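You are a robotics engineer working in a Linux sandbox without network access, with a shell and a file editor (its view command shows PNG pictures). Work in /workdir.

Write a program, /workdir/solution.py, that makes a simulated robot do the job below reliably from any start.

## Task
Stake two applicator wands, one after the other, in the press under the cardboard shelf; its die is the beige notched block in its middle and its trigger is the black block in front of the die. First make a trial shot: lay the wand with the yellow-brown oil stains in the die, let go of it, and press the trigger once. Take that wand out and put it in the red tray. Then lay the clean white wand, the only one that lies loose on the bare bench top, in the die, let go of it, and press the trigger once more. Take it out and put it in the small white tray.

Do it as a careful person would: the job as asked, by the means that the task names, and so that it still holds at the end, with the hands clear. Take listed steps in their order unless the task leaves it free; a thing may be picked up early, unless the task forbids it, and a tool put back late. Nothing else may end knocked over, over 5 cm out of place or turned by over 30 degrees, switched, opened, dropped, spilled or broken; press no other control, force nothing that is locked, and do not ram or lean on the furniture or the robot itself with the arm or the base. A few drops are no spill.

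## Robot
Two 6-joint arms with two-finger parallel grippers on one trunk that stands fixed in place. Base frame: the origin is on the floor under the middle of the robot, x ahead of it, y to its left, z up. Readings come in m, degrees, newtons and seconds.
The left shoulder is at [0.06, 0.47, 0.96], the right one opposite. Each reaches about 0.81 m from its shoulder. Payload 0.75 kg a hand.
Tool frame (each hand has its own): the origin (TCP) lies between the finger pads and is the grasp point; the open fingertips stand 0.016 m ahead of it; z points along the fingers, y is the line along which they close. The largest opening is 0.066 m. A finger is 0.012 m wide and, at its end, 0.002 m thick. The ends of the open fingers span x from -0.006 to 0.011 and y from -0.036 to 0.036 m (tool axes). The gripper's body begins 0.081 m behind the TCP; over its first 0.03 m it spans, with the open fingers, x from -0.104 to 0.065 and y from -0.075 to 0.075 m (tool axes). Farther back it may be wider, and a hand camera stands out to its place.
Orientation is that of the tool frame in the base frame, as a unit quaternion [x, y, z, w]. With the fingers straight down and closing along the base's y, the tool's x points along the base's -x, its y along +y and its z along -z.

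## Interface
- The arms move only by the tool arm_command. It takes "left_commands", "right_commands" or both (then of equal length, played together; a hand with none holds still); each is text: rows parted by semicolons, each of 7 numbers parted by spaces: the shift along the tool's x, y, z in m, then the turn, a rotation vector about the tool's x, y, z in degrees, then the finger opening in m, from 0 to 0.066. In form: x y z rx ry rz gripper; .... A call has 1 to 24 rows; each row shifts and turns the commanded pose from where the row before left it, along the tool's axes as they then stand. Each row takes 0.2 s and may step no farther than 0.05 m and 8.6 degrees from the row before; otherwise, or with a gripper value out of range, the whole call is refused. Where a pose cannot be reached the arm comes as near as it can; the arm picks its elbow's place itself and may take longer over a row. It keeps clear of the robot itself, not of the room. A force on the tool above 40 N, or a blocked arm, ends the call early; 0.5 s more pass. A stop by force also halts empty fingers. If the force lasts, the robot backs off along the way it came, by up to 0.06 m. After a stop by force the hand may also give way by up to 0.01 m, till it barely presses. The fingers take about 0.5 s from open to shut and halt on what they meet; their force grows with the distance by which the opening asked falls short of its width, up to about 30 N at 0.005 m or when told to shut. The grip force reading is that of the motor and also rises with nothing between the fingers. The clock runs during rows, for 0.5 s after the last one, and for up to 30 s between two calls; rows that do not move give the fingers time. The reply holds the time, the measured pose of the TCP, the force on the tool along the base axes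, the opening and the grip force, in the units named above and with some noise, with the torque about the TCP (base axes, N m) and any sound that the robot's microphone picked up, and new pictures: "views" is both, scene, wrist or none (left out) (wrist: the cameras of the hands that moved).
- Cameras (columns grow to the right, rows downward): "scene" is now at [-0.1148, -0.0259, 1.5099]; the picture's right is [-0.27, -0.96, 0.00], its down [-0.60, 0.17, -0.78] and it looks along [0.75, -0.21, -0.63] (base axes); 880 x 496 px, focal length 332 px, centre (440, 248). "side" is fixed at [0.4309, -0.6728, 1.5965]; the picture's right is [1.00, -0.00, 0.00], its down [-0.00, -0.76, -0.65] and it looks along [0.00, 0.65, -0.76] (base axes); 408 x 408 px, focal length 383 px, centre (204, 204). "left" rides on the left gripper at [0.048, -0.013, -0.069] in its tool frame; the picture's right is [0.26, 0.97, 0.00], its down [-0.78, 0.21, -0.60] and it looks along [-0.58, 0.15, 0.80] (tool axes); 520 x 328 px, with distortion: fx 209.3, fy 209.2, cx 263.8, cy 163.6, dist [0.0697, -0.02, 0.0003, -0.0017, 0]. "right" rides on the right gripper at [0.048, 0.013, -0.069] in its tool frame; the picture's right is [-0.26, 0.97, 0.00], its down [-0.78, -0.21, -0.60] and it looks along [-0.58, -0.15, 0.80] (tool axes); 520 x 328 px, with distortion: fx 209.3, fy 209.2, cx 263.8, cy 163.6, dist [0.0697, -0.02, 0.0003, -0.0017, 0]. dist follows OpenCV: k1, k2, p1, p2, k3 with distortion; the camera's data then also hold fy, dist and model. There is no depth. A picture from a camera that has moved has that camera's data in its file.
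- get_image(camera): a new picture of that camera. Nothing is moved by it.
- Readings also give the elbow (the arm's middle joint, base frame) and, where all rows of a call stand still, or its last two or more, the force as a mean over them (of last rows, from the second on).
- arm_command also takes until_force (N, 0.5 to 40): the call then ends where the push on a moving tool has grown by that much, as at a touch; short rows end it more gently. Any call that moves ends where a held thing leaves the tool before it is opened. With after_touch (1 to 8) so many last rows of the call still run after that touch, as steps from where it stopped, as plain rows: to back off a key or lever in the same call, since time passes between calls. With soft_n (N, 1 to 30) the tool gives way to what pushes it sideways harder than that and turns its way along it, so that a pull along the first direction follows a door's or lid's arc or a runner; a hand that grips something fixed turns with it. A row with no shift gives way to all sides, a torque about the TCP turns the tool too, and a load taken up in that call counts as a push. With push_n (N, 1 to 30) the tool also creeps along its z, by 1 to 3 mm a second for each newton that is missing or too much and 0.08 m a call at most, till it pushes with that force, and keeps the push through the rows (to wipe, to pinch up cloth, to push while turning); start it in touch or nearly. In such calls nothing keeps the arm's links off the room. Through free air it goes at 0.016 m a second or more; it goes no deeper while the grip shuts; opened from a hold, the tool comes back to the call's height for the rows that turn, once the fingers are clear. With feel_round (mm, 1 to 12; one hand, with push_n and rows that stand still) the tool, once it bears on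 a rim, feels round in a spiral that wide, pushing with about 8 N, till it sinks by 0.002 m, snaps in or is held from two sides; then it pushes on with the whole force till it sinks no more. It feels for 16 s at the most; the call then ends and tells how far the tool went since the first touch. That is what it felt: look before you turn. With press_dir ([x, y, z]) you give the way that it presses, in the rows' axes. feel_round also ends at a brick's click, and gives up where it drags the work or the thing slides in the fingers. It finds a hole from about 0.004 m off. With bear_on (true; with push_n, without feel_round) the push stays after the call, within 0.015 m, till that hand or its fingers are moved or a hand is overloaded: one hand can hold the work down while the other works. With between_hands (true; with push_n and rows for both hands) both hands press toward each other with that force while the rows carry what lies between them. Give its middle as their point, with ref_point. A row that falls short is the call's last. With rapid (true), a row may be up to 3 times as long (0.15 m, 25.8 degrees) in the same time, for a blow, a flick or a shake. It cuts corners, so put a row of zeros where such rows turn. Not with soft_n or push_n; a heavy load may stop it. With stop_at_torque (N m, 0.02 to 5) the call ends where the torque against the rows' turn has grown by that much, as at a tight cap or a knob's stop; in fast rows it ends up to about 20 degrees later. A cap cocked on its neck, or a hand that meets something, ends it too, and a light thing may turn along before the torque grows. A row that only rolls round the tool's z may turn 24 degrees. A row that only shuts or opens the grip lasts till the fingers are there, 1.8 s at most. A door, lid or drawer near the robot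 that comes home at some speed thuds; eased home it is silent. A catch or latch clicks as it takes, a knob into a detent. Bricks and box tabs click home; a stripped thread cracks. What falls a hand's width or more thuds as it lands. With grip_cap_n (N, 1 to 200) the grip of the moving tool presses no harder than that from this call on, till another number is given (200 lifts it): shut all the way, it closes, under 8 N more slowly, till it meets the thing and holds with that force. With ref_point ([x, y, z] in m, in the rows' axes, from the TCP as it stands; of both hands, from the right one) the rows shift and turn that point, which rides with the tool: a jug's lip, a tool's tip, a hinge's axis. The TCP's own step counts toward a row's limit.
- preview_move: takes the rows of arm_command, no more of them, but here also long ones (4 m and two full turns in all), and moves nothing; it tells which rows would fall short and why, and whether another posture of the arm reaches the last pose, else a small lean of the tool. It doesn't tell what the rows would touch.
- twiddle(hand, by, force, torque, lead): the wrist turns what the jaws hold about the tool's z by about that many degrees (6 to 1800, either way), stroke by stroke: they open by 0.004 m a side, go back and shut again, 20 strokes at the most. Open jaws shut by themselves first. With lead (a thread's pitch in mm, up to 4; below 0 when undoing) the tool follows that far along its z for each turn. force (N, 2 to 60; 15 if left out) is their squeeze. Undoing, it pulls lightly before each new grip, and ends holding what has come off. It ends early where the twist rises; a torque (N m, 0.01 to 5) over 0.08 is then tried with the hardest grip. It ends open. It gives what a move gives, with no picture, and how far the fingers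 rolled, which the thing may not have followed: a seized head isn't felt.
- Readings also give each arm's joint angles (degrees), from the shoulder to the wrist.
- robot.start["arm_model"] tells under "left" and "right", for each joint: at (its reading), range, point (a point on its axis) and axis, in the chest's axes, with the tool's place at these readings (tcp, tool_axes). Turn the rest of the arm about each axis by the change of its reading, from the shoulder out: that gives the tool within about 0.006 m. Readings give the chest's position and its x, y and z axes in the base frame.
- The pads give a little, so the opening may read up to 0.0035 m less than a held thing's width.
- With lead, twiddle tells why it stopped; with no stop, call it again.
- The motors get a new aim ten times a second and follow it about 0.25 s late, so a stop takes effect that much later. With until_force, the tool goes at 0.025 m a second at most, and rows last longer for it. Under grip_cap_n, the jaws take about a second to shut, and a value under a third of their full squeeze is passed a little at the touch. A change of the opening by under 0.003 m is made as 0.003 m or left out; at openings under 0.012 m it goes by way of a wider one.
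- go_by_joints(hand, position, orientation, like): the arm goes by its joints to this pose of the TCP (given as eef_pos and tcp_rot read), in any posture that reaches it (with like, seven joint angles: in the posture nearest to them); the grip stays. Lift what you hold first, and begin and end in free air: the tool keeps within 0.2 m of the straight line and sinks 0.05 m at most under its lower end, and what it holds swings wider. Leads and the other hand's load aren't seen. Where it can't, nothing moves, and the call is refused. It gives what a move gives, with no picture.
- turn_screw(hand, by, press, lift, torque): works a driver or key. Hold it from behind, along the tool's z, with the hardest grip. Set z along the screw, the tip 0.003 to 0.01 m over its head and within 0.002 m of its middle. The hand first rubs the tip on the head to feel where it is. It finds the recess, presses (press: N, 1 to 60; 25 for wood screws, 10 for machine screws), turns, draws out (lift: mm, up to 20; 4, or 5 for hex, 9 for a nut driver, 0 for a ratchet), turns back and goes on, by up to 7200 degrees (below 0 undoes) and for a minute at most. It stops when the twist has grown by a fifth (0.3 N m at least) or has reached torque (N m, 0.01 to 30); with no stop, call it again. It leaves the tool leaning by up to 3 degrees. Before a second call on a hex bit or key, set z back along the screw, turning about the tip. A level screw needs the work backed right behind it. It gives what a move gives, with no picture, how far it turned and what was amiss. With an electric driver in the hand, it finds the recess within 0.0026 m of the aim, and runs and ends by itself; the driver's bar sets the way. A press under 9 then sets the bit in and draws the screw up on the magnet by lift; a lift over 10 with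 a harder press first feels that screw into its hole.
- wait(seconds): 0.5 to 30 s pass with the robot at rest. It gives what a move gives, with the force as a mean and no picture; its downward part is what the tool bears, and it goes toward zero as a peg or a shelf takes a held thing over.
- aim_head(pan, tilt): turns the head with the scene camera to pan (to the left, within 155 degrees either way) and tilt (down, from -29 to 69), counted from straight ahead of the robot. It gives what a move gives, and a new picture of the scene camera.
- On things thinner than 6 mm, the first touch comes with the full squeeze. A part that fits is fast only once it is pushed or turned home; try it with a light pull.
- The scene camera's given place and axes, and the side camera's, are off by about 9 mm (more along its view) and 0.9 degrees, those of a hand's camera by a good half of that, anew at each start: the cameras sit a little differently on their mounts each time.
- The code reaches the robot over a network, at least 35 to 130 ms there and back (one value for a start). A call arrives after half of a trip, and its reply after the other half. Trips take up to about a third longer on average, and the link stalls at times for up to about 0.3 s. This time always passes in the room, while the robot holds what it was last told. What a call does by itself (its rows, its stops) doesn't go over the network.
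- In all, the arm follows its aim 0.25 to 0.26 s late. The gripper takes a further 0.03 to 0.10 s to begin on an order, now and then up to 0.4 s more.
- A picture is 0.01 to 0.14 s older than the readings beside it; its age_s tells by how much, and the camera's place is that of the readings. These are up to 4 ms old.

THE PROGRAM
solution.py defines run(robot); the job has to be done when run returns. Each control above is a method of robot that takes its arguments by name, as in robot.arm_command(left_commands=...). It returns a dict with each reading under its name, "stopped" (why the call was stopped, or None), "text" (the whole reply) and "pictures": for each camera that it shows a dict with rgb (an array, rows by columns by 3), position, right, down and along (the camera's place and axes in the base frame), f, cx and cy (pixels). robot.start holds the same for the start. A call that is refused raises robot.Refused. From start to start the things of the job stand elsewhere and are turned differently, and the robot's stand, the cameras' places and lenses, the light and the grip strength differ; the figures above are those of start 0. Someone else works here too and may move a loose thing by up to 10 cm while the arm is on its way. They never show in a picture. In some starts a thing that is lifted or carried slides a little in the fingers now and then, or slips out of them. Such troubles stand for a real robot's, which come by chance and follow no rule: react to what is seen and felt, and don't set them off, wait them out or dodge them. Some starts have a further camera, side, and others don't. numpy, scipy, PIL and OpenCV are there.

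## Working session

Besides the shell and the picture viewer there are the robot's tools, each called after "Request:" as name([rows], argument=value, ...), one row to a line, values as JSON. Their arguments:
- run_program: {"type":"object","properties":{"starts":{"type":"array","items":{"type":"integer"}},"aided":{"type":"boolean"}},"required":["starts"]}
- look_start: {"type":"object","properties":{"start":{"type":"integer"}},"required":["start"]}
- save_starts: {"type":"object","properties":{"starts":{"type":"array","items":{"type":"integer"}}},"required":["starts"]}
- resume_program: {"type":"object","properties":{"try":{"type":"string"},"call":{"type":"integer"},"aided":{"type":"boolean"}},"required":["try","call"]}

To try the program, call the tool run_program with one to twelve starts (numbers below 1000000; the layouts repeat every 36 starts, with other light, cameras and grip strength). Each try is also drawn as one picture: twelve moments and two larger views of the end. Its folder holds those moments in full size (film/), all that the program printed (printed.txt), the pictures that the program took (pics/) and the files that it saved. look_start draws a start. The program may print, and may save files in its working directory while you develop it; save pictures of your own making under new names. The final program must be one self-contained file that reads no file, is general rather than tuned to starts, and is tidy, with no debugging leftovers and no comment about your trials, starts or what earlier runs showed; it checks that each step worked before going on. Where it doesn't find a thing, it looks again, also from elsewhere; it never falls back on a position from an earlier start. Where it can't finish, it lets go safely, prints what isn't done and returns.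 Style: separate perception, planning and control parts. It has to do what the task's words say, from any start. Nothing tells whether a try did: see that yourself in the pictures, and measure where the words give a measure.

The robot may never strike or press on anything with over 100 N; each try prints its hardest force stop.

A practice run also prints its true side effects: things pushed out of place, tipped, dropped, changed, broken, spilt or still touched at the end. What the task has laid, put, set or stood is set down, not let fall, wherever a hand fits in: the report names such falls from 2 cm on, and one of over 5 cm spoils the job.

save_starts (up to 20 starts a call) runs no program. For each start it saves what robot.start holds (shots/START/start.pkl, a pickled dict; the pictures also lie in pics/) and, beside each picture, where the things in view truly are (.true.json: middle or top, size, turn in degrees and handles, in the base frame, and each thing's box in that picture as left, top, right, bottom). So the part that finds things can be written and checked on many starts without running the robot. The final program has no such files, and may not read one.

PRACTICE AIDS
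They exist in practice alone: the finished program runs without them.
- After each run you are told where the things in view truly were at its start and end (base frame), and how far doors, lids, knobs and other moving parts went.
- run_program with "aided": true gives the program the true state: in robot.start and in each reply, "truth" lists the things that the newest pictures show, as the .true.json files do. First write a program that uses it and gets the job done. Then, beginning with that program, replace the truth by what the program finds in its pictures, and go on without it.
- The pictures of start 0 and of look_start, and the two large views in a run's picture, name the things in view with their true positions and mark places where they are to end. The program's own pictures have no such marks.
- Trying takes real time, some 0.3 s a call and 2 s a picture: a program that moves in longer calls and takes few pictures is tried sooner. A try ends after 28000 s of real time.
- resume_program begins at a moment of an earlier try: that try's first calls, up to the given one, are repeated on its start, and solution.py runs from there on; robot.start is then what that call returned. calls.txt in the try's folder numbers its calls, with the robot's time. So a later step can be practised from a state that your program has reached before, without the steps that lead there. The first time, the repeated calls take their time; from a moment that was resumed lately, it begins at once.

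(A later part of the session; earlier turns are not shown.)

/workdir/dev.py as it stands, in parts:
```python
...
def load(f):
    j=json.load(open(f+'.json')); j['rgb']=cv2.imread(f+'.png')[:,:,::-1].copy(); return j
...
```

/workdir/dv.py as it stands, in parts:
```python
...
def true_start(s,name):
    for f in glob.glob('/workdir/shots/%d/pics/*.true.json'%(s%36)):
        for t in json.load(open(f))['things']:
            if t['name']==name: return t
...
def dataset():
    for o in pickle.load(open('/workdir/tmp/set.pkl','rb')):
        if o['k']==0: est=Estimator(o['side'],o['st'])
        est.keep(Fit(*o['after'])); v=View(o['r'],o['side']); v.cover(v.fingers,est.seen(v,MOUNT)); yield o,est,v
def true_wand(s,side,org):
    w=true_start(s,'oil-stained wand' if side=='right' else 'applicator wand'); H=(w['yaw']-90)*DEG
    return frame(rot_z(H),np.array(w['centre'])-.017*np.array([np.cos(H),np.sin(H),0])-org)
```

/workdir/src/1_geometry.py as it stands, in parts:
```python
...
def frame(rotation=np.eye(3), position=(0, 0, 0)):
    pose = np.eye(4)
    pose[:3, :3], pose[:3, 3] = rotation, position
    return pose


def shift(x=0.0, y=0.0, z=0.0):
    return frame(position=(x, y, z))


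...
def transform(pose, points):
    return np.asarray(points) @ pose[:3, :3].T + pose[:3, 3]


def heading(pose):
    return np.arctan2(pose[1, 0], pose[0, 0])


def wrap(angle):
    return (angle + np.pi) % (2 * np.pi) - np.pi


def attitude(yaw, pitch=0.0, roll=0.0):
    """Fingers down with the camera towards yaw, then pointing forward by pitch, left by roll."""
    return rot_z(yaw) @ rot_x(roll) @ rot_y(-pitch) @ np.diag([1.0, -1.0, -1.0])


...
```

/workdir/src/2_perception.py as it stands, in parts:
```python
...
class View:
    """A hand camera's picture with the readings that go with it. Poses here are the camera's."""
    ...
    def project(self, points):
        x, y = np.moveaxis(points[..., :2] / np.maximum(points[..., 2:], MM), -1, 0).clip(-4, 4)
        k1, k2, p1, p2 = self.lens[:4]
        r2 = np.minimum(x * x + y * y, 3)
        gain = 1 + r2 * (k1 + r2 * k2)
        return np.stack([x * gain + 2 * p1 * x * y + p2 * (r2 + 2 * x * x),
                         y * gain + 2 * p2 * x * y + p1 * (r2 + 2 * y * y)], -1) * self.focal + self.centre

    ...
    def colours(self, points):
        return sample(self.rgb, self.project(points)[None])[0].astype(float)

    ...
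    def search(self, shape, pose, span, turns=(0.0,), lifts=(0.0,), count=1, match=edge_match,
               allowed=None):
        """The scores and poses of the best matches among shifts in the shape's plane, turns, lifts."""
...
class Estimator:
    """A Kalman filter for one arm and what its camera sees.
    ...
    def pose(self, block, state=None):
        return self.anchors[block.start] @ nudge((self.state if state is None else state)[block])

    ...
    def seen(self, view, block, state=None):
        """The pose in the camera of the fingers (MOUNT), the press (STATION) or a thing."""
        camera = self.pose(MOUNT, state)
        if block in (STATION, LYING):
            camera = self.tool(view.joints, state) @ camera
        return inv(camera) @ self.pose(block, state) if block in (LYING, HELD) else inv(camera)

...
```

View /workdir/start0/pics/000_scene.png

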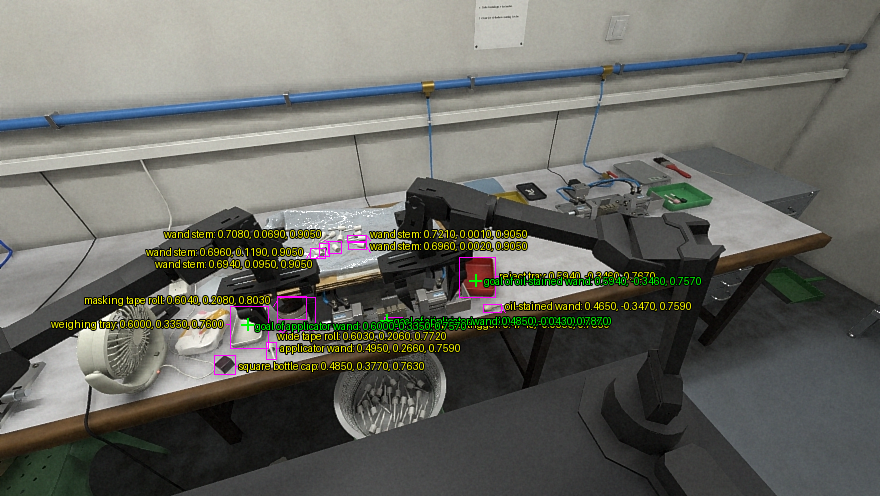

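```bash
cd /workdir; cat t2.py; echo -----; cat t3.py; echo ----; cat t4.py; ls runs/009_start121 runs/009_start121/pics; cat runs/009_start121/calls.txt | cut -c1-150 | head -12; python3 -c "
import pickle
L=pickle.load(open('runs/009_start121/log.pkl','rb'))
print(L[3]['r']['text']); print(L[3]['r'].keys()); print(L[0]['r'].keys())"
```

```text
from dv import *
# calibrate with the true station as the start, cache the estimators and views
OUT=[]
for d in sorted(glob.glob('runs/009_*')+glob.glob('runs/007_*')):
  s=int(d.split('start')[1]); L=pickle.load(open(d+'/log.pkl','rb')); st=L[0]['r'] if L[0]['tag']=='start' else pickle.load(open('shots/%d/start.pkl'%s,'rb'))
  org=np.array(true_start(s,'middle press die')['top'])-[0,0,.037]
  for side in ('right','left'):
    est=Estimator(side,st); E=[e for e in L if side in e['r'].get('pictures',{}) and e['tag']!='start']; msg=''
    for k,e in enumerate(E):
        v=View(e['r'],side); est.advance(v)
        if v.fingers.opening>.06:
            g=v.search(v.fingers,est.seen(v,MOUNT),(.016,.016),lifts=np.arange(-16,17,4)*MM)[0][1] if k==0 else None
            f=est.fit(v,v.fingers,MOUNT,g)
            if k==0: msg+='fing %.2f '%f.quality
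            if f.quality>.4: est.keep(f)
        v.cover(v.fingers,est.seen(v,MOUNT)); snap=est.snapshot()
        if e['tag']=='press':
            if k==0:
                est.set(STATION,shift(*org),(100,100,5,.1,.1,1))
                G=v.search(PRESS,est.seen(v,STATION),(.03,.03),turns=np.arange(-6,7,2)*DEG,lifts=np.arange(-25,26,5)*MM,count=3)
            else: G=v.search(PRESS,est.seen(v,STATION),(.012,.012),lifts=(-.004,0,.004))
            F=[est.fit(v,PRESS,STATION,g) for _,g in G]; est.keep(max(F,key=lambda f:f.quality)); msg+=' press '+str(np.array([f.quality for f in F]))
        OUT.append(dict(s=s,side=side,k=k,tag=e['tag'],r={a:b for a,b in e['r'].items() if a!='truth'},st={a:b for a,b in st.items() if a!='truth'} if k==0 else None,before=snap,after=est.snapshot(),org=org))
    print(s,side,msg)
pickle.dump([{**o,'before':tuple(o['before']),'after':tuple(o['after'])} for o in OUT],open('tmp/set.pkl','wb'))
-----
from dv import *
import dv
def mk(k_askew,mix):
  def wm(edges, slopes):
    x = edges[:, 0]; lengthwise = np.abs(edges[:, 3]) > 0.5
    on_cap, on_stem = lengthwise & (x < CAP_HALF), lengthwise & (x > CAP_HALF) & (x < 50 * MM)
    re=slopes.real; im=np.abs(slopes.imag)*k_askew
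    val=np.concatenate([re-im,-re[...,:1]-im[...,:1]],2)
    def so(*parts):
        m=np.array([val[p].sum(0)/max(p.sum(),1) for p in parts]); return (mix*m.min(0)+(1-mix)*m.mean(0)).max(1).clip(0)
    side=edges[:,3]>0; rear=~lengthwise&(x<0)&(edges[:,2]>0)
    return np.sqrt(so(on_cap&side,on_cap&~side,rear)*so(on_stem&side,on_stem&~side))
  return wm
D=[(o,est.seen(v,STATION),v) for o,est,v in dataset() if o['tag']=='bench' and (o['k']==2 or o['s']<100)]
for con,ka,mix in eval(sys.argv[1]):
    WandShape.contrast=con; R=[]
    for o,c,v in D:
        W=true_wand(o['s'],o['side'],o['org']); plane=shift(.03,-.33 if o['side']=='right' else .33,.009)
        G=v.search(WAND,c@plane,(.1,.14),turns=np.arange(0,360,6)*DEG,count=8,match=mk(ka,mix))
        t=f=0
        for sc,g in G:
            p=inv(c)@g; good=norm(p[:2,3]-W[:2,3])<.012 and abs(wrap(heading(p)-heading(W)))<.2
            if good: t=max(t,sc)
            elif sc>f: f=sc
        R.append((t,f))
    R=np.array(R); print(con,ka,mix,'wins',(R[:,0]>R[:,1]).sum(),len(R)); print(R.T)
if len(sys.argv)>2:
    ims=[]
    for o,c,v in D:
        W=true_wand(o['s'],o['side'],o['org']); plane=shift(.03,-.33 if o['side']=='right' else .33,.009)
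        G=v.search(WAND,c@plane,(.1,.14),turns=np.arange(0,360,6)*DEG,count=3,match=mk(ka,mix))
        m=v.project(transform(c,W[:3,3]))
        ims.append(draw(v,[v.outline(WAND,g)[1] for _,g in G],1,(m[0]-120,m[1]-90,240,180),text=str(np.array([a for a,_ in G]))))
    sheet(ims,6)
----
from dv import *
import dv
V=[]
for o,est,v in dataset():
    if o['tag']!='wand': continue
    c=est.seen(v,STATION); W=true_wand(o['s'],o['side'],o['org'])
    G=v.search(WAND,c@W,(.02,.02),turns=np.arange(-6,7,2)*DEG,lifts=(-.006,0,.006))
    if not G: continue
    est.set(LYING,W,(10,10,10,.1,1,5)); f=est.fit(v,WAND,LYING,G[0][1])
    if f.quality>.55: est.keep(f); V.append([v,est.seen(v,LYING),o,est.pose(LYING)[:3,3]-W[:3,3],est.seen(v,STATION),W])
print(len(V))
def setm(m):
    dv.CAP_HALF=m[0]; dv.STEM_PROFILE=np.array([[m[0],m[1]],[.044,m[2]],[.054,m[3]],[.0645,m[4]]]); dv.WAND_TIP=m[5]; dv.CAP_RADIUS=m[6]
m=np.array([.010,.0029,.0026,.0024,.001,.066,.009]); m0=m.copy(); sig=np.array([2,1,1,1,1,3,.01])*MM
def dP(P):
    D=np.zeros((len(m),)+P.shape); x=P[:,0]; rad=P*[0,1,1]/np.maximum(norm(P[:,1:],axis=1),1e-9)[:,None]
    D[0,:,0]=np.where(abs(abs(x)-m[0])<1e-9,np.sign(x),0); st=(x>m[0]+1e-6)&(x<.0646)
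    for i in range(4): D[1+i]=rad*(st*np.interp(x,dv.STEM_PROFILE[:,0],np.eye(4)[i]))[:,None]
    D[5,:,0]=abs(x-m[5])<1e-9; D[6]=rad*(x<m[0]+1e-6)[:,None]; return D
for r in (3,3,2,2,1.5,1.5):
    setm(m); n=len(m); H=np.zeros((n+6*len(V),)*2); b=np.zeros(len(H)); Q=[]
    for k,(v,T,*_) in enumerate(V):
        P,uv,nr=v.outline(WAND,T); q,w=v.snap(uv,nr,r,4)
        f=lambda T,P:((v.project(transform(T,P))-q)*nr).sum(1)
        e=f(T,P); J=np.array([(f(T,P+d*1e-6)-e)/1e-6 for d in dP(P)]+[(f(T@nudge(s),P)-e)/1e-6 for s in np.eye(6)*1e-6]).T
        Q.append((w*(abs(e)<.8)).mean()); w=w/(1+(e/max(.5,r/4))**2)
        ix=np.r_[:n,n+6*k:n+6*k+6]; H[np.ix_(ix,ix)]+=J.T*w@J; b[ix]-=J.T@(w*e); H[ix[n:],ix[n:]]+=[1e4,1e4,1e4,1e10,1e4,1e2]
    H[range(n),range(n)]+=1/sig**2; b[:n]-=(m-m0)/sig**2
    x=np.linalg.solve(H,b); m+=x[:n]
    for k,g in enumerate(V): g[1]=g[1]@nudge(x[n+6*k:n+6*k+6])
    print(m*1000,np.mean(Q))
for (v,T,o,d,c,W),q in zip(V,Q):
    if o['s']>100: print(o['s'],o['side'],o['k'],'%.2f'%q,step_of(inv(W)@inv(c)@T)*U6)
ims=[]
for v,T,*_ in V[::4]:
    uv=v.outline(WAND,T)[1]; c=uv.mean(0); ims.append(draw(v,[uv],3,(c[0]-40,c[1]-75,80,150)))
sheet(ims,8)
runs/009_start121:
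calls.txt
film
film.png
log.pkl
pics
printed.txt
solution.py

runs/009_start121/pics:
000_left.json
000_left.png
000_right.json
000_right.png
000_scene.json
000_scene.png
000_side.json
000_side.png
006_right.json
006_right.png
007_right.json
007_right.png
010_right.json
010_right.png
011_right.json
011_right.png
012_right.json
012_right.png
019_left.json
019_left.png
020_left.json
020_left.png
023_left.json
023_left.png
024_left.json
024_left.png
025_left.json
025_left.png
1 2.4 s arm_command
2 3.9 s arm_command
3 9.3 s arm_command
4 10.2 s arm_command
5 12.0 s arm_command
6 13.5 s arm_command
7 14.7 s arm_command
8 16.7 s arm_command
9 18.4 s arm_command
10 21.6 s arm_command
11 24.3 s arm_command
12 26.1 s arm_command
time: 9.3
left_eef_pos: [0.3015, 0.4004, 1.079]
left_tcp_rot: [-0.001, 1.0, -0.006, -0.003]
left_contact_force: [7.7, -1.5, 1.1]
left_wrist_torque: [-0.03, -0.31, 0.01]
left_opening: 0.066
left_grip_force: 0.1
left_joint angles: [15.5, -20.1, 0.0, 107.0, 0.8, 93.4, 15.6]
left_elbow: [0.0138, 0.483, 1.2618]
right_eef_pos: [0.3754, -0.2333, 1.0093]
right_tcp_rot: [0.971, -0.124, 0.2, 0.026]
right_contact_force: [6.2, 4.9, 5.0]
right_wrist_torque: [-0.18, 0.29, -0.21]
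right_opening: 0.066
right_grip_force: 0.2
right_joint angles: [47.0, -0.3, 0.0, 103.3, -22.3, 67.0, -111.4]
right_elbow: [0.1, -0.4269, 1.2601]
right joints allow a turn about the tool's z of: [280.0, -60.0]
chest position: [-0.0001, -0.0, 0.9601]
chest axes: [[1.0, 0.0, 0.0], [0.0, 1.0, 0.0], [0.0, 0.0, 1.0]]
head pan, tilt: [3.0, 53.6]
dict_keys(['stopped', 'text', 'time', 'left_eef_pos', 'left_tcp_rot', 'left_contact_force', 'left_wrist_torque', 'left_opening', 'left_grip_force', 'left_joint angles', 'left_elbow', 'right_eef_pos', 'right_tcp_rot', 'right_contact_force', 'right_wrist_torque', 'right_opening', 'right_grip_force', 'right_joint angles', 'right_elbow', "right joints allow a turn about the tool's z of", 'chest position', 'chest axes', 'head pan, tilt', 'truth', 'pictures'])
dict_keys(['stopped', 'text', 'time', 'left_eef_pos', 'left_tcp_rot', 'left_contact_force', 'left_wrist_torque', 'left_opening', 'left_grip_force', 'left_joint angles', 'left_elbow', 'right_eef_pos', 'right_tcp_rot', 'right_contact_force', 'right_wrist_torque', 'right_opening', 'right_grip_force', 'right_joint angles', 'right_elbow', 'chest position', 'chest axes', 'head pan, tilt', 'truth', 'pictures', 'arm_model'])
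```

```bash
cd /workdir; python3 -c "
import cv2,numpy as np
d='runs/009_start121/pics/'
F=['006_right','007_right','010_right','011_right','012_right','019_left','020_left','023_left','024_left']
I=[cv2.imread(d+f+'.png') for f in F]
cv2.imwrite('tmp/m1.png',np.vstack([np.hstack(I[i:i+3]) for i in (0,3,6)]))"
```

```text
(no output)
```

View /workdir/tmp/m1.png

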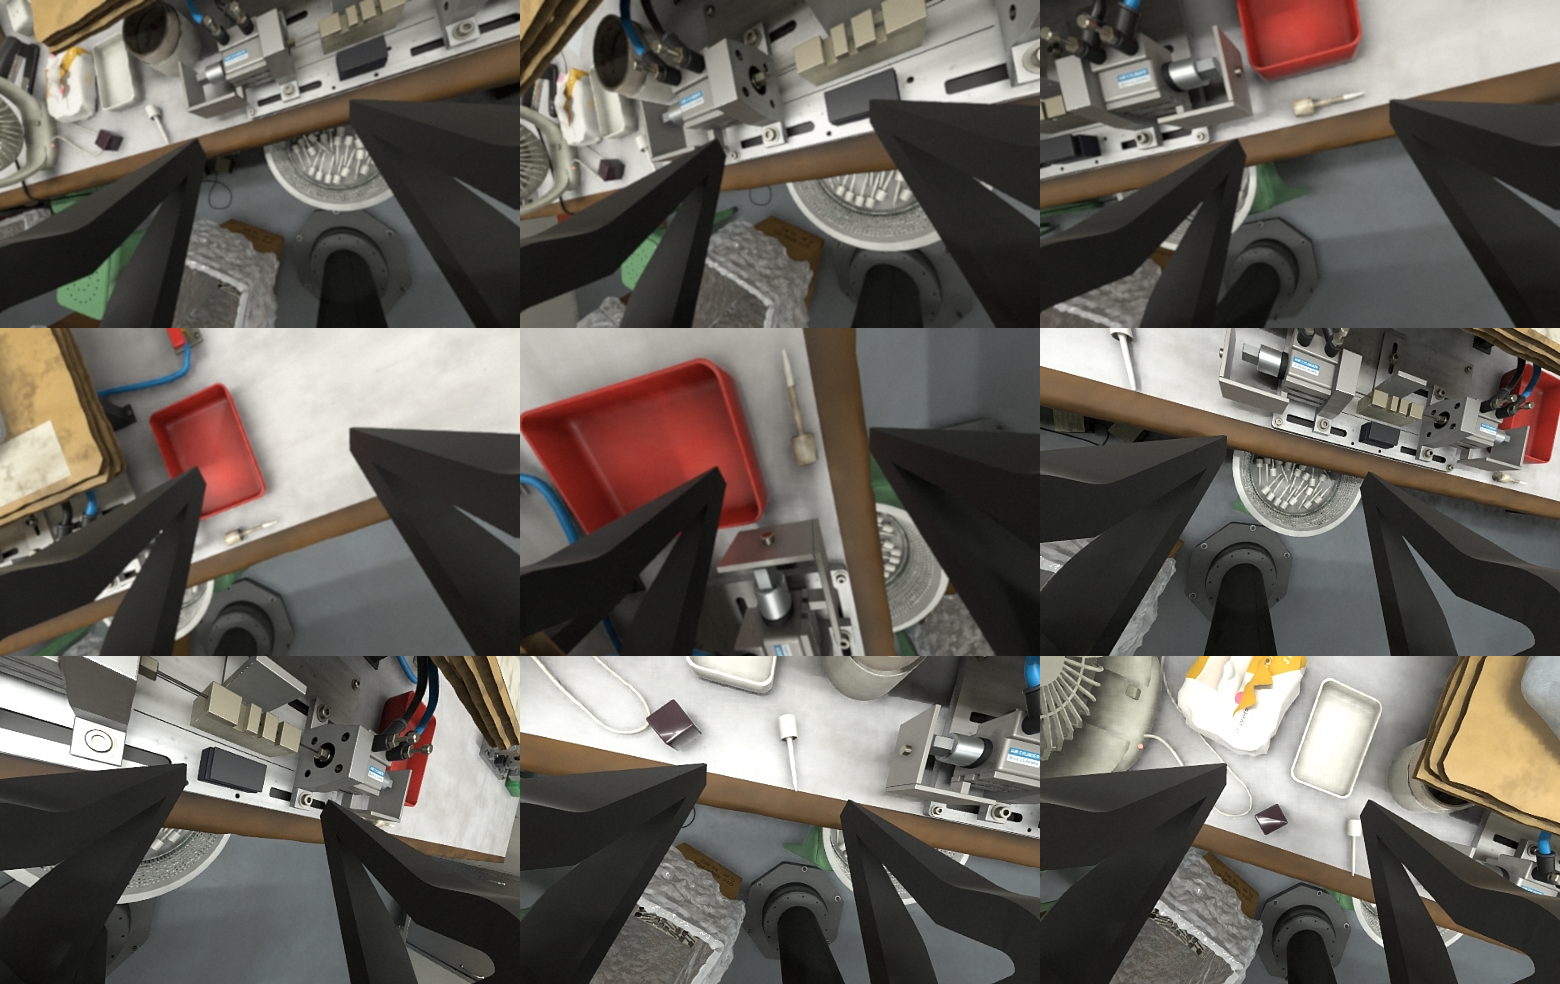

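```bash
cd /workdir; python3 -c "
from dv import *
for n in ('oil-stained wand','applicator wand','reject tray','weighing tray','middle press die','middle press trigger'):
    print(true_start(0,n))
st=pickle.load(open('shots/0/start.pkl','rb'))
for side in ('right','left'):
  est=Estimator(side,st); v=View(st,side)
  for th in (0,15,25,30,35,40,45):
    turn=attitude(0,th*DEG); end=np.array([np.mean(FINGER_SPAN),0,FINGER_END])
    spot=np.array((6*MM*np.sin(th*DEG),0,np.ptp(FINGER_SPAN)/2*abs(np.sin(th*DEG))-4.5*MM))
    T=frame(turn,spot-turn@end); C=T@est.pose(MOUNT)
    print(side,th,C[:3,3]*1000,v.project(transform(inv(C),[[-.01,0,0],[.01,0,0],[.034,0,0],[.052,0,0],[.066,0,0]])).round().astype(int).tolist())
"; sed -n 1,40p runs/009_start121/printed.txt | cut -c1-400
```

```text
{'name': 'oil-stained wand', 'centre': [0.465, -0.347, 0.759], 'size': [0.018, 0.018, 0.054], 'yaw': 0.0, 'tilt': 90, 'foot_top_z': [0.747, 0.77], 'box': [218, 325, 226, 351]}
{'name': 'applicator wand', 'centre': [0.495, 0.266, 0.759], 'size': [0.018, 0.018, 0.054], 'yaw': -71.0, 'tilt': 90, 'foot_top_z': [0.747, 0.77], 'box': [217, 148, 234, 155]}
{'name': 'reject tray', 'centre': [0.594, -0.346, 0.767], 'size': [0.15, 0.11, 0.035], 'yaw': 159.0, 'tilt': 0, 'foot_top_z': [0.75, 0.785], 'box': [242, 301, 320, 373]}
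{'name': 'weighing tray', 'centre': [0.6, 0.335, 0.76], 'size': [0.125, 0.08, 0.02], 'yaw': 0.0, 'tilt': 0, 'foot_top_z': [0.75, 0.77], 'box': [237, 128, 250, 148]}
{'name': 'middle press die', 'top': [0.485, -0.043, 0.787], 'size': [0.021, 0.058], 'yaw': -90.0}
{'name': 'middle press trigger', 'centre': [0.474, -0.055, 0.785], 'moves': 'slides', 'axis': [0.0, 0.0, -1.0], 'now': -0.0, 'shut_open': [0.0, 0.003], 'box': [218, 219, 227, 234]}
right 0 [ 43.96 -12.61  79.75] [[267, 157], [255, 118], [235, 53], [212, -19], [188, -95]]
right 15 [ 22.21 -12.61  89.51] [[267, 159], [256, 116], [239, 53], [223, -6], [208, -61]]
right 25 [  6.78 -12.61  92.48] [[267, 161], [257, 117], [242, 58], [230, 7], [220, -36]]
right 30 [ -1.05 -12.61  92.86] [[267, 162], [257, 118], [244, 61], [234, 15], [225, -24]]
right 35 [ -8.87 -12.61  92.51] [[267, 163], [258, 119], [246, 64], [237, 22], [229, -12]]
right 40 [-16.62 -12.61  91.41] [[267, 163], [258, 120], [248, 68], [240, 30], [234, 0]]
right 45 [-24.24 -12.61  89.59] [[267, 164], [259, 121], [249, 72], [243, 37], [237, 10]]
left 0 [43.85 12.09 81.14] [[259, 155], [271, 116], [290, 52], [311, -19], [333, -94]]
left 15 [21.74 12.09 90.83] [[259, 157], [270, 115], [286, 52], [301, -6], [315, -60]]
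left 25 [ 6.08 12.09 93.7 ] [[259, 159], [269, 115], [283, 57], [294, 7], [304, -35]]
left 30 [-1.85 12.09 94.01] [[259, 160], [269, 116], [281, 60], [291, 14], [299, -24]]
left 35 [-9.76 12.09 93.58] [[259, 161], [268, 117], [279, 63], [288, 22], [295, -12]]
left 40 [-17.6   12.09  92.4 ] [[259, 161], [268, 118], [278, 67], [285, 29], [291, -1]]
left 45 [-25.31  12.09  90.49] [[259, 162], [267, 119], [276, 71], [283, 36], [287, 10]]
```

```bash
cd /workdir; python3 -c "
from dv import *
st=pickle.load(open('shots/0/start.pkl','rb'))
m=st['arm_model']['right']
print([ (j['range']) for j in m['joints']] if 'joints' in m else m)
"
cat > t5.py <<'EOF'
from dv import *
# tray search + wand colours on the survey views
for o,est,v in dataset():
    if o['tag']!='bench' or o['s']<100: continue
    c=est.seen(v,STATION); side=o['side']; sg=1 if side=='left' else -1
    shape=RED_TRAY if side=='right' else WHITE_TRAY; t=true_start(o['s'],'reject tray' if side=='right' else 'weighing tray')
    W=true_wand(o['s'],side,o['org'])
    cap=v.colours(transform(c@W,[[x,y,.008] for x in (-.005,0,.005) for y in (-.003,0,.003)])).mean(0)
    stem=v.colours(transform(c@W,[[x,0,.002] for x in np.linspace(.018,.042,8)])).mean(0)
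    bench=np.median(v.colours(transform(c@W,[[x,y,-.009] for x in np.linspace(0,.05,6) for y in (-.018,.018)])),0)
    msg='%d %s %d cap %s stem %s bench %s'%(o['s'],side,o['k'],cap.round(),stem.round(),bench.round())
    if o['k']==3:
        t0=time.time()
        G=v.search(shape,c@shift(.13,sg*.38,0),(.14,.14),turns=np.arange(0,180,4)*DEG,count=4)
        t1=time.time()-t0
        for sc,g in G:
            p=inv(c)@g; est.set(LYING,p,(10,10,2,.5,.5,5)); f=est.fit(v,shape,LYING); p=est.pose(LYING,f.state)
            col=np.median(v.colours(transform(c@p,[[x,y,.003] for x in (-.03,0,.03) for y in (-.02,0,.02)])),0)
            msg+='\n    %.2f q %.2f err %s %.0f col %s'%(sc,f.quality,((p[:2,3]+o['org'][:2]-t['centre'][:2])*1000).round(),wrap(2*(heading(p)-t['yaw']*DEG))/2/DEG,col.round())
        msg+=' t %.1f'%t1
    print(msg)
EOF
python3 t5.py
```

```text
{'at': [59.86, 11.32, 0.0, 72.38, 0.0, 96.99, 59.82], 'range': [[-175.0, 175.0], [-104.0, 70.0], [0.0, 0.0], [2.0, 178.0], [-175.0, 175.0], [-105.0, 126.0], [-175.0, 175.0]], 'point': [[0.06, -0.47, -0.048], [0.06, -0.47, 0.0], [0.06, -0.47, 0.0], [0.1189, -0.3686, 0.2825], [0.2187, -0.1967, 0.3045], [0.2686, -0.1107, 0.3154], [0.268, -0.1118, 0.2107]], 'axis': [[0.0, 0.0, 1.0], [-0.8648, 0.5022, 0.0], [0.0, 0.0, 0.0], [-0.8648, 0.5022, 0.0], [0.4991, 0.8595, 0.1099], [-0.8648, 0.5022, 0.0], [-0.006, -0.0102, -0.9999]], 'slides': [False, False, False, False, False, False, False], 'tcp': [0.2675, -0.1128, 0.1157], 'tool_axes': [[-1.0, 0.0001, 0.0052], [0.0001, 0.9999, -0.0102], [-0.0052, -0.0102, -0.9999]]}
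121 right 2 cap [208. 198. 175.] stem [172. 166. 156.] bench [163. 157. 150.]
121 right 3 cap [211. 202. 178.] stem [169. 163. 152.] bench [191. 186. 178.]
    1.30 q 0.44 err [-6. -1.] 2 col [184.  78.  69.]
    1.15 q 0.55 err [-4.  1.] 0 col [182.  77.  68.]
    0.73 q 0.36 err [165.  63.] 88 col [132. 130. 125.]
    0.72 q 0.26 err [18. 19.] -88 col [161.  65.  60.] t 0.9
121 left 2 cap [255. 255. 253.] stem [224. 224. 218.] bench [244. 244. 240.]
121 left 3 cap [243. 243. 235.] stem [149. 148. 143.] bench [208. 208. 204.]
    1.08 q 0.96 err [ 6. -5.] 0 col [254. 254. 251.]
    0.99 q 0.69 err [ 4. -3.] -2 col [254. 254. 252.]
    0.78 q 0.31 err [-105.   -8.] 88 col [203. 202. 198.]
    0.77 q 0.38 err [-104.    7.] -90 col [196. 197. 192.] t 0.6
122 right 2 cap [222. 220. 208.] stem [194. 191. 179.] bench [152. 144. 140.]
122 right 3 cap [216. 214. 200.] stem [196. 193. 183.] bench [162. 155. 150.]
    1.71 q 0.66 err [-2.  2.] 0 col [201.  78.  73.]
    1.11 q 0.45 err [-16.  11.] -0 col [197.  73.  67.]
    0.75 q 0.39 err [125. 135.] 17 col [123. 125. 129.]
    0.74 q 0.30 err [-114.   47.] 24 col [221. 225. 229.] t 0.8
122 left 2 cap [254. 254. 254.] stem [255. 255. 255.] bench [242. 244. 250.]
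122 left 3 cap [250. 250. 250.] stem [170. 172. 174.] bench [208. 210. 218.]
    1.01 q 0.74 err [ 0. -3.] -0 col [254. 255. 254.]
    0.86 q 0.62 err [-0. -4.] 2 col [253. 253. 254.]
    0.73 q 0.21 err [-126.   -1.] -86 col [203. 205. 212.]
    0.71 q 0.23 err [-125.   20.] -84 col [193. 194. 201.] t 0.6
123 right 2 cap [224. 211. 188.] stem [149. 135. 117.] bench [162. 142. 124.]
123 right 3 cap [224. 210. 186.] stem [201. 188. 172.] bench [172. 152. 136.]
    1.01 q 0.58 err [-6. -1.] -0 col [210.  73.  62.]
    0.74 q 0.41 err [-21. -25.] 90 col [182.  66.  54.]
    0.70 q 0.41 err [ 85. 155.] 63 col [138. 132. 124.]
    0.60 q 0.25 err [-56.  97.] -0 col [198. 184. 174.] t 0.8
123 left 2 cap [237. 222. 220.] stem [241. 227. 223.] bench [234. 216. 207.]
123 left 3 cap [233. 217. 207.] stem [228. 208. 192.] bench [203. 182. 172.]
    0.93 q 0.73 err [-4. -2.] 2 col [230. 215. 205.]
    0.92 q 0.66 err [-4. -1.] -2 col [230. 216. 207.]
    0.79 q 0.32 err [-112.   -8.] 88 col [197. 176. 165.]
    0.75 q 0.28 err [-111.    5.] -88 col [193. 174. 163.] t 0.6
124 right 2 cap [185. 191. 194.] stem [194. 205. 218.] bench [200. 209. 222.]
124 right 3 cap [167. 170. 167.] stem [149. 158. 167.] bench [194. 206. 218.]
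    1.64 q 0.74 err [-7. -3.] 0 col [190.  81.  80.]
    0.81 q 0.28 err [-46. -27.] -90 col [184.  83.  82.]
    0.75 q 0.31 err [ -5. -51.] 0 col [168.  84.  84.]
    0.65 q 0.34 err [-29. -23.] -89 col [184.  81.  80.] t 1.0
124 left 2 cap [253. 254. 254.] stem [254. 255. 255.] bench [242. 244. 250.]
124 left 3 cap [254. 254. 255.] stem [247. 250. 249.] bench [212. 216. 224.]
    1.05 q 0.75 err [ 5. -0.] -0 col [252. 253. 253.]
    1.01 q 0.68 err [3. 2.] -2 col [255. 255. 255.]
    0.85 q 0.35 err [-105.   -4.] 88 col [209. 213. 219.]
    0.79 q 0.29 err [-105.   18.] -88 col [195. 198. 203.] t 0.6
127 right 2 cap [225. 216. 195.] stem [171. 161. 139.] bench [152. 140. 128.]
127 right 3 cap [238. 232. 211.] stem [183. 175. 161.] bench [173. 161. 149.]
    1.45 q 0.79 err [ 1. -0.] -0 col [177.  65.  57.]
    0.85 q 0.31 err [-122.   -4.] 11 col [247. 244. 241.]
    0.83 q 0.52 err [-19.   3.] -0 col [162.  60.  52.]
    0.70 q 0.27 err [-124.  -72.] 9 col [247. 244. 241.] t 1.0
127 left 2 cap [216. 207. 201.] stem [220. 211. 205.] bench [194. 186. 184.]
127 left 3 cap [234. 224. 216.] stem [220. 212. 204.] bench [189. 180. 179.]
    1.09 q 1.00 err [-4. -0.] 0 col [226. 216. 207.]
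    0.91 q 0.98 err [-4. -0.] 0 col [226. 217. 207.]
    0.84 q 0.35 err [-111.   -8.] 88 col [184. 177. 174.]
    0.79 q 0.35 err [-112.    7.] 88 col [183. 175. 172.] t 0.6
139 right 2 cap [211. 209. 200.] stem [177. 172. 160.] bench [138. 130. 126.]
139 right 3 cap [196. 194. 185.] stem [170. 167. 160.] bench [136. 130. 129.]
    1.20 q 0.72 err [0. 2.] -0 col [154.  56.  52.]
    0.76 q 0.26 err [-10. -10.] 16 col [154.  56.  53.]
    0.69 q 0.27 err [22.  2.] 90 col [149.  55.  51.]
    0.67 q 0.32 err [  8. -25.] 90 col [152.  56.  53.] t 0.8
139 left 2 cap [255. 255. 255.] stem [255. 255. 255.] bench [232. 237. 248.]
139 left 3 cap [251. 254. 255.] stem [224. 228. 231.] bench [194. 197. 206.]
    0.97 q 1.00 err [-2. -0.] 0 col [242. 246. 250.]
    0.89 q 0.32 err [-111.   -6.] 88 col [197. 201. 210.]
    0.88 q 0.95 err [-2. -0.] -0 col [242. 246. 250.]
    0.82 q 0.34 err [-110.    7.] -89 col [196. 200. 210.] t 0.6
```

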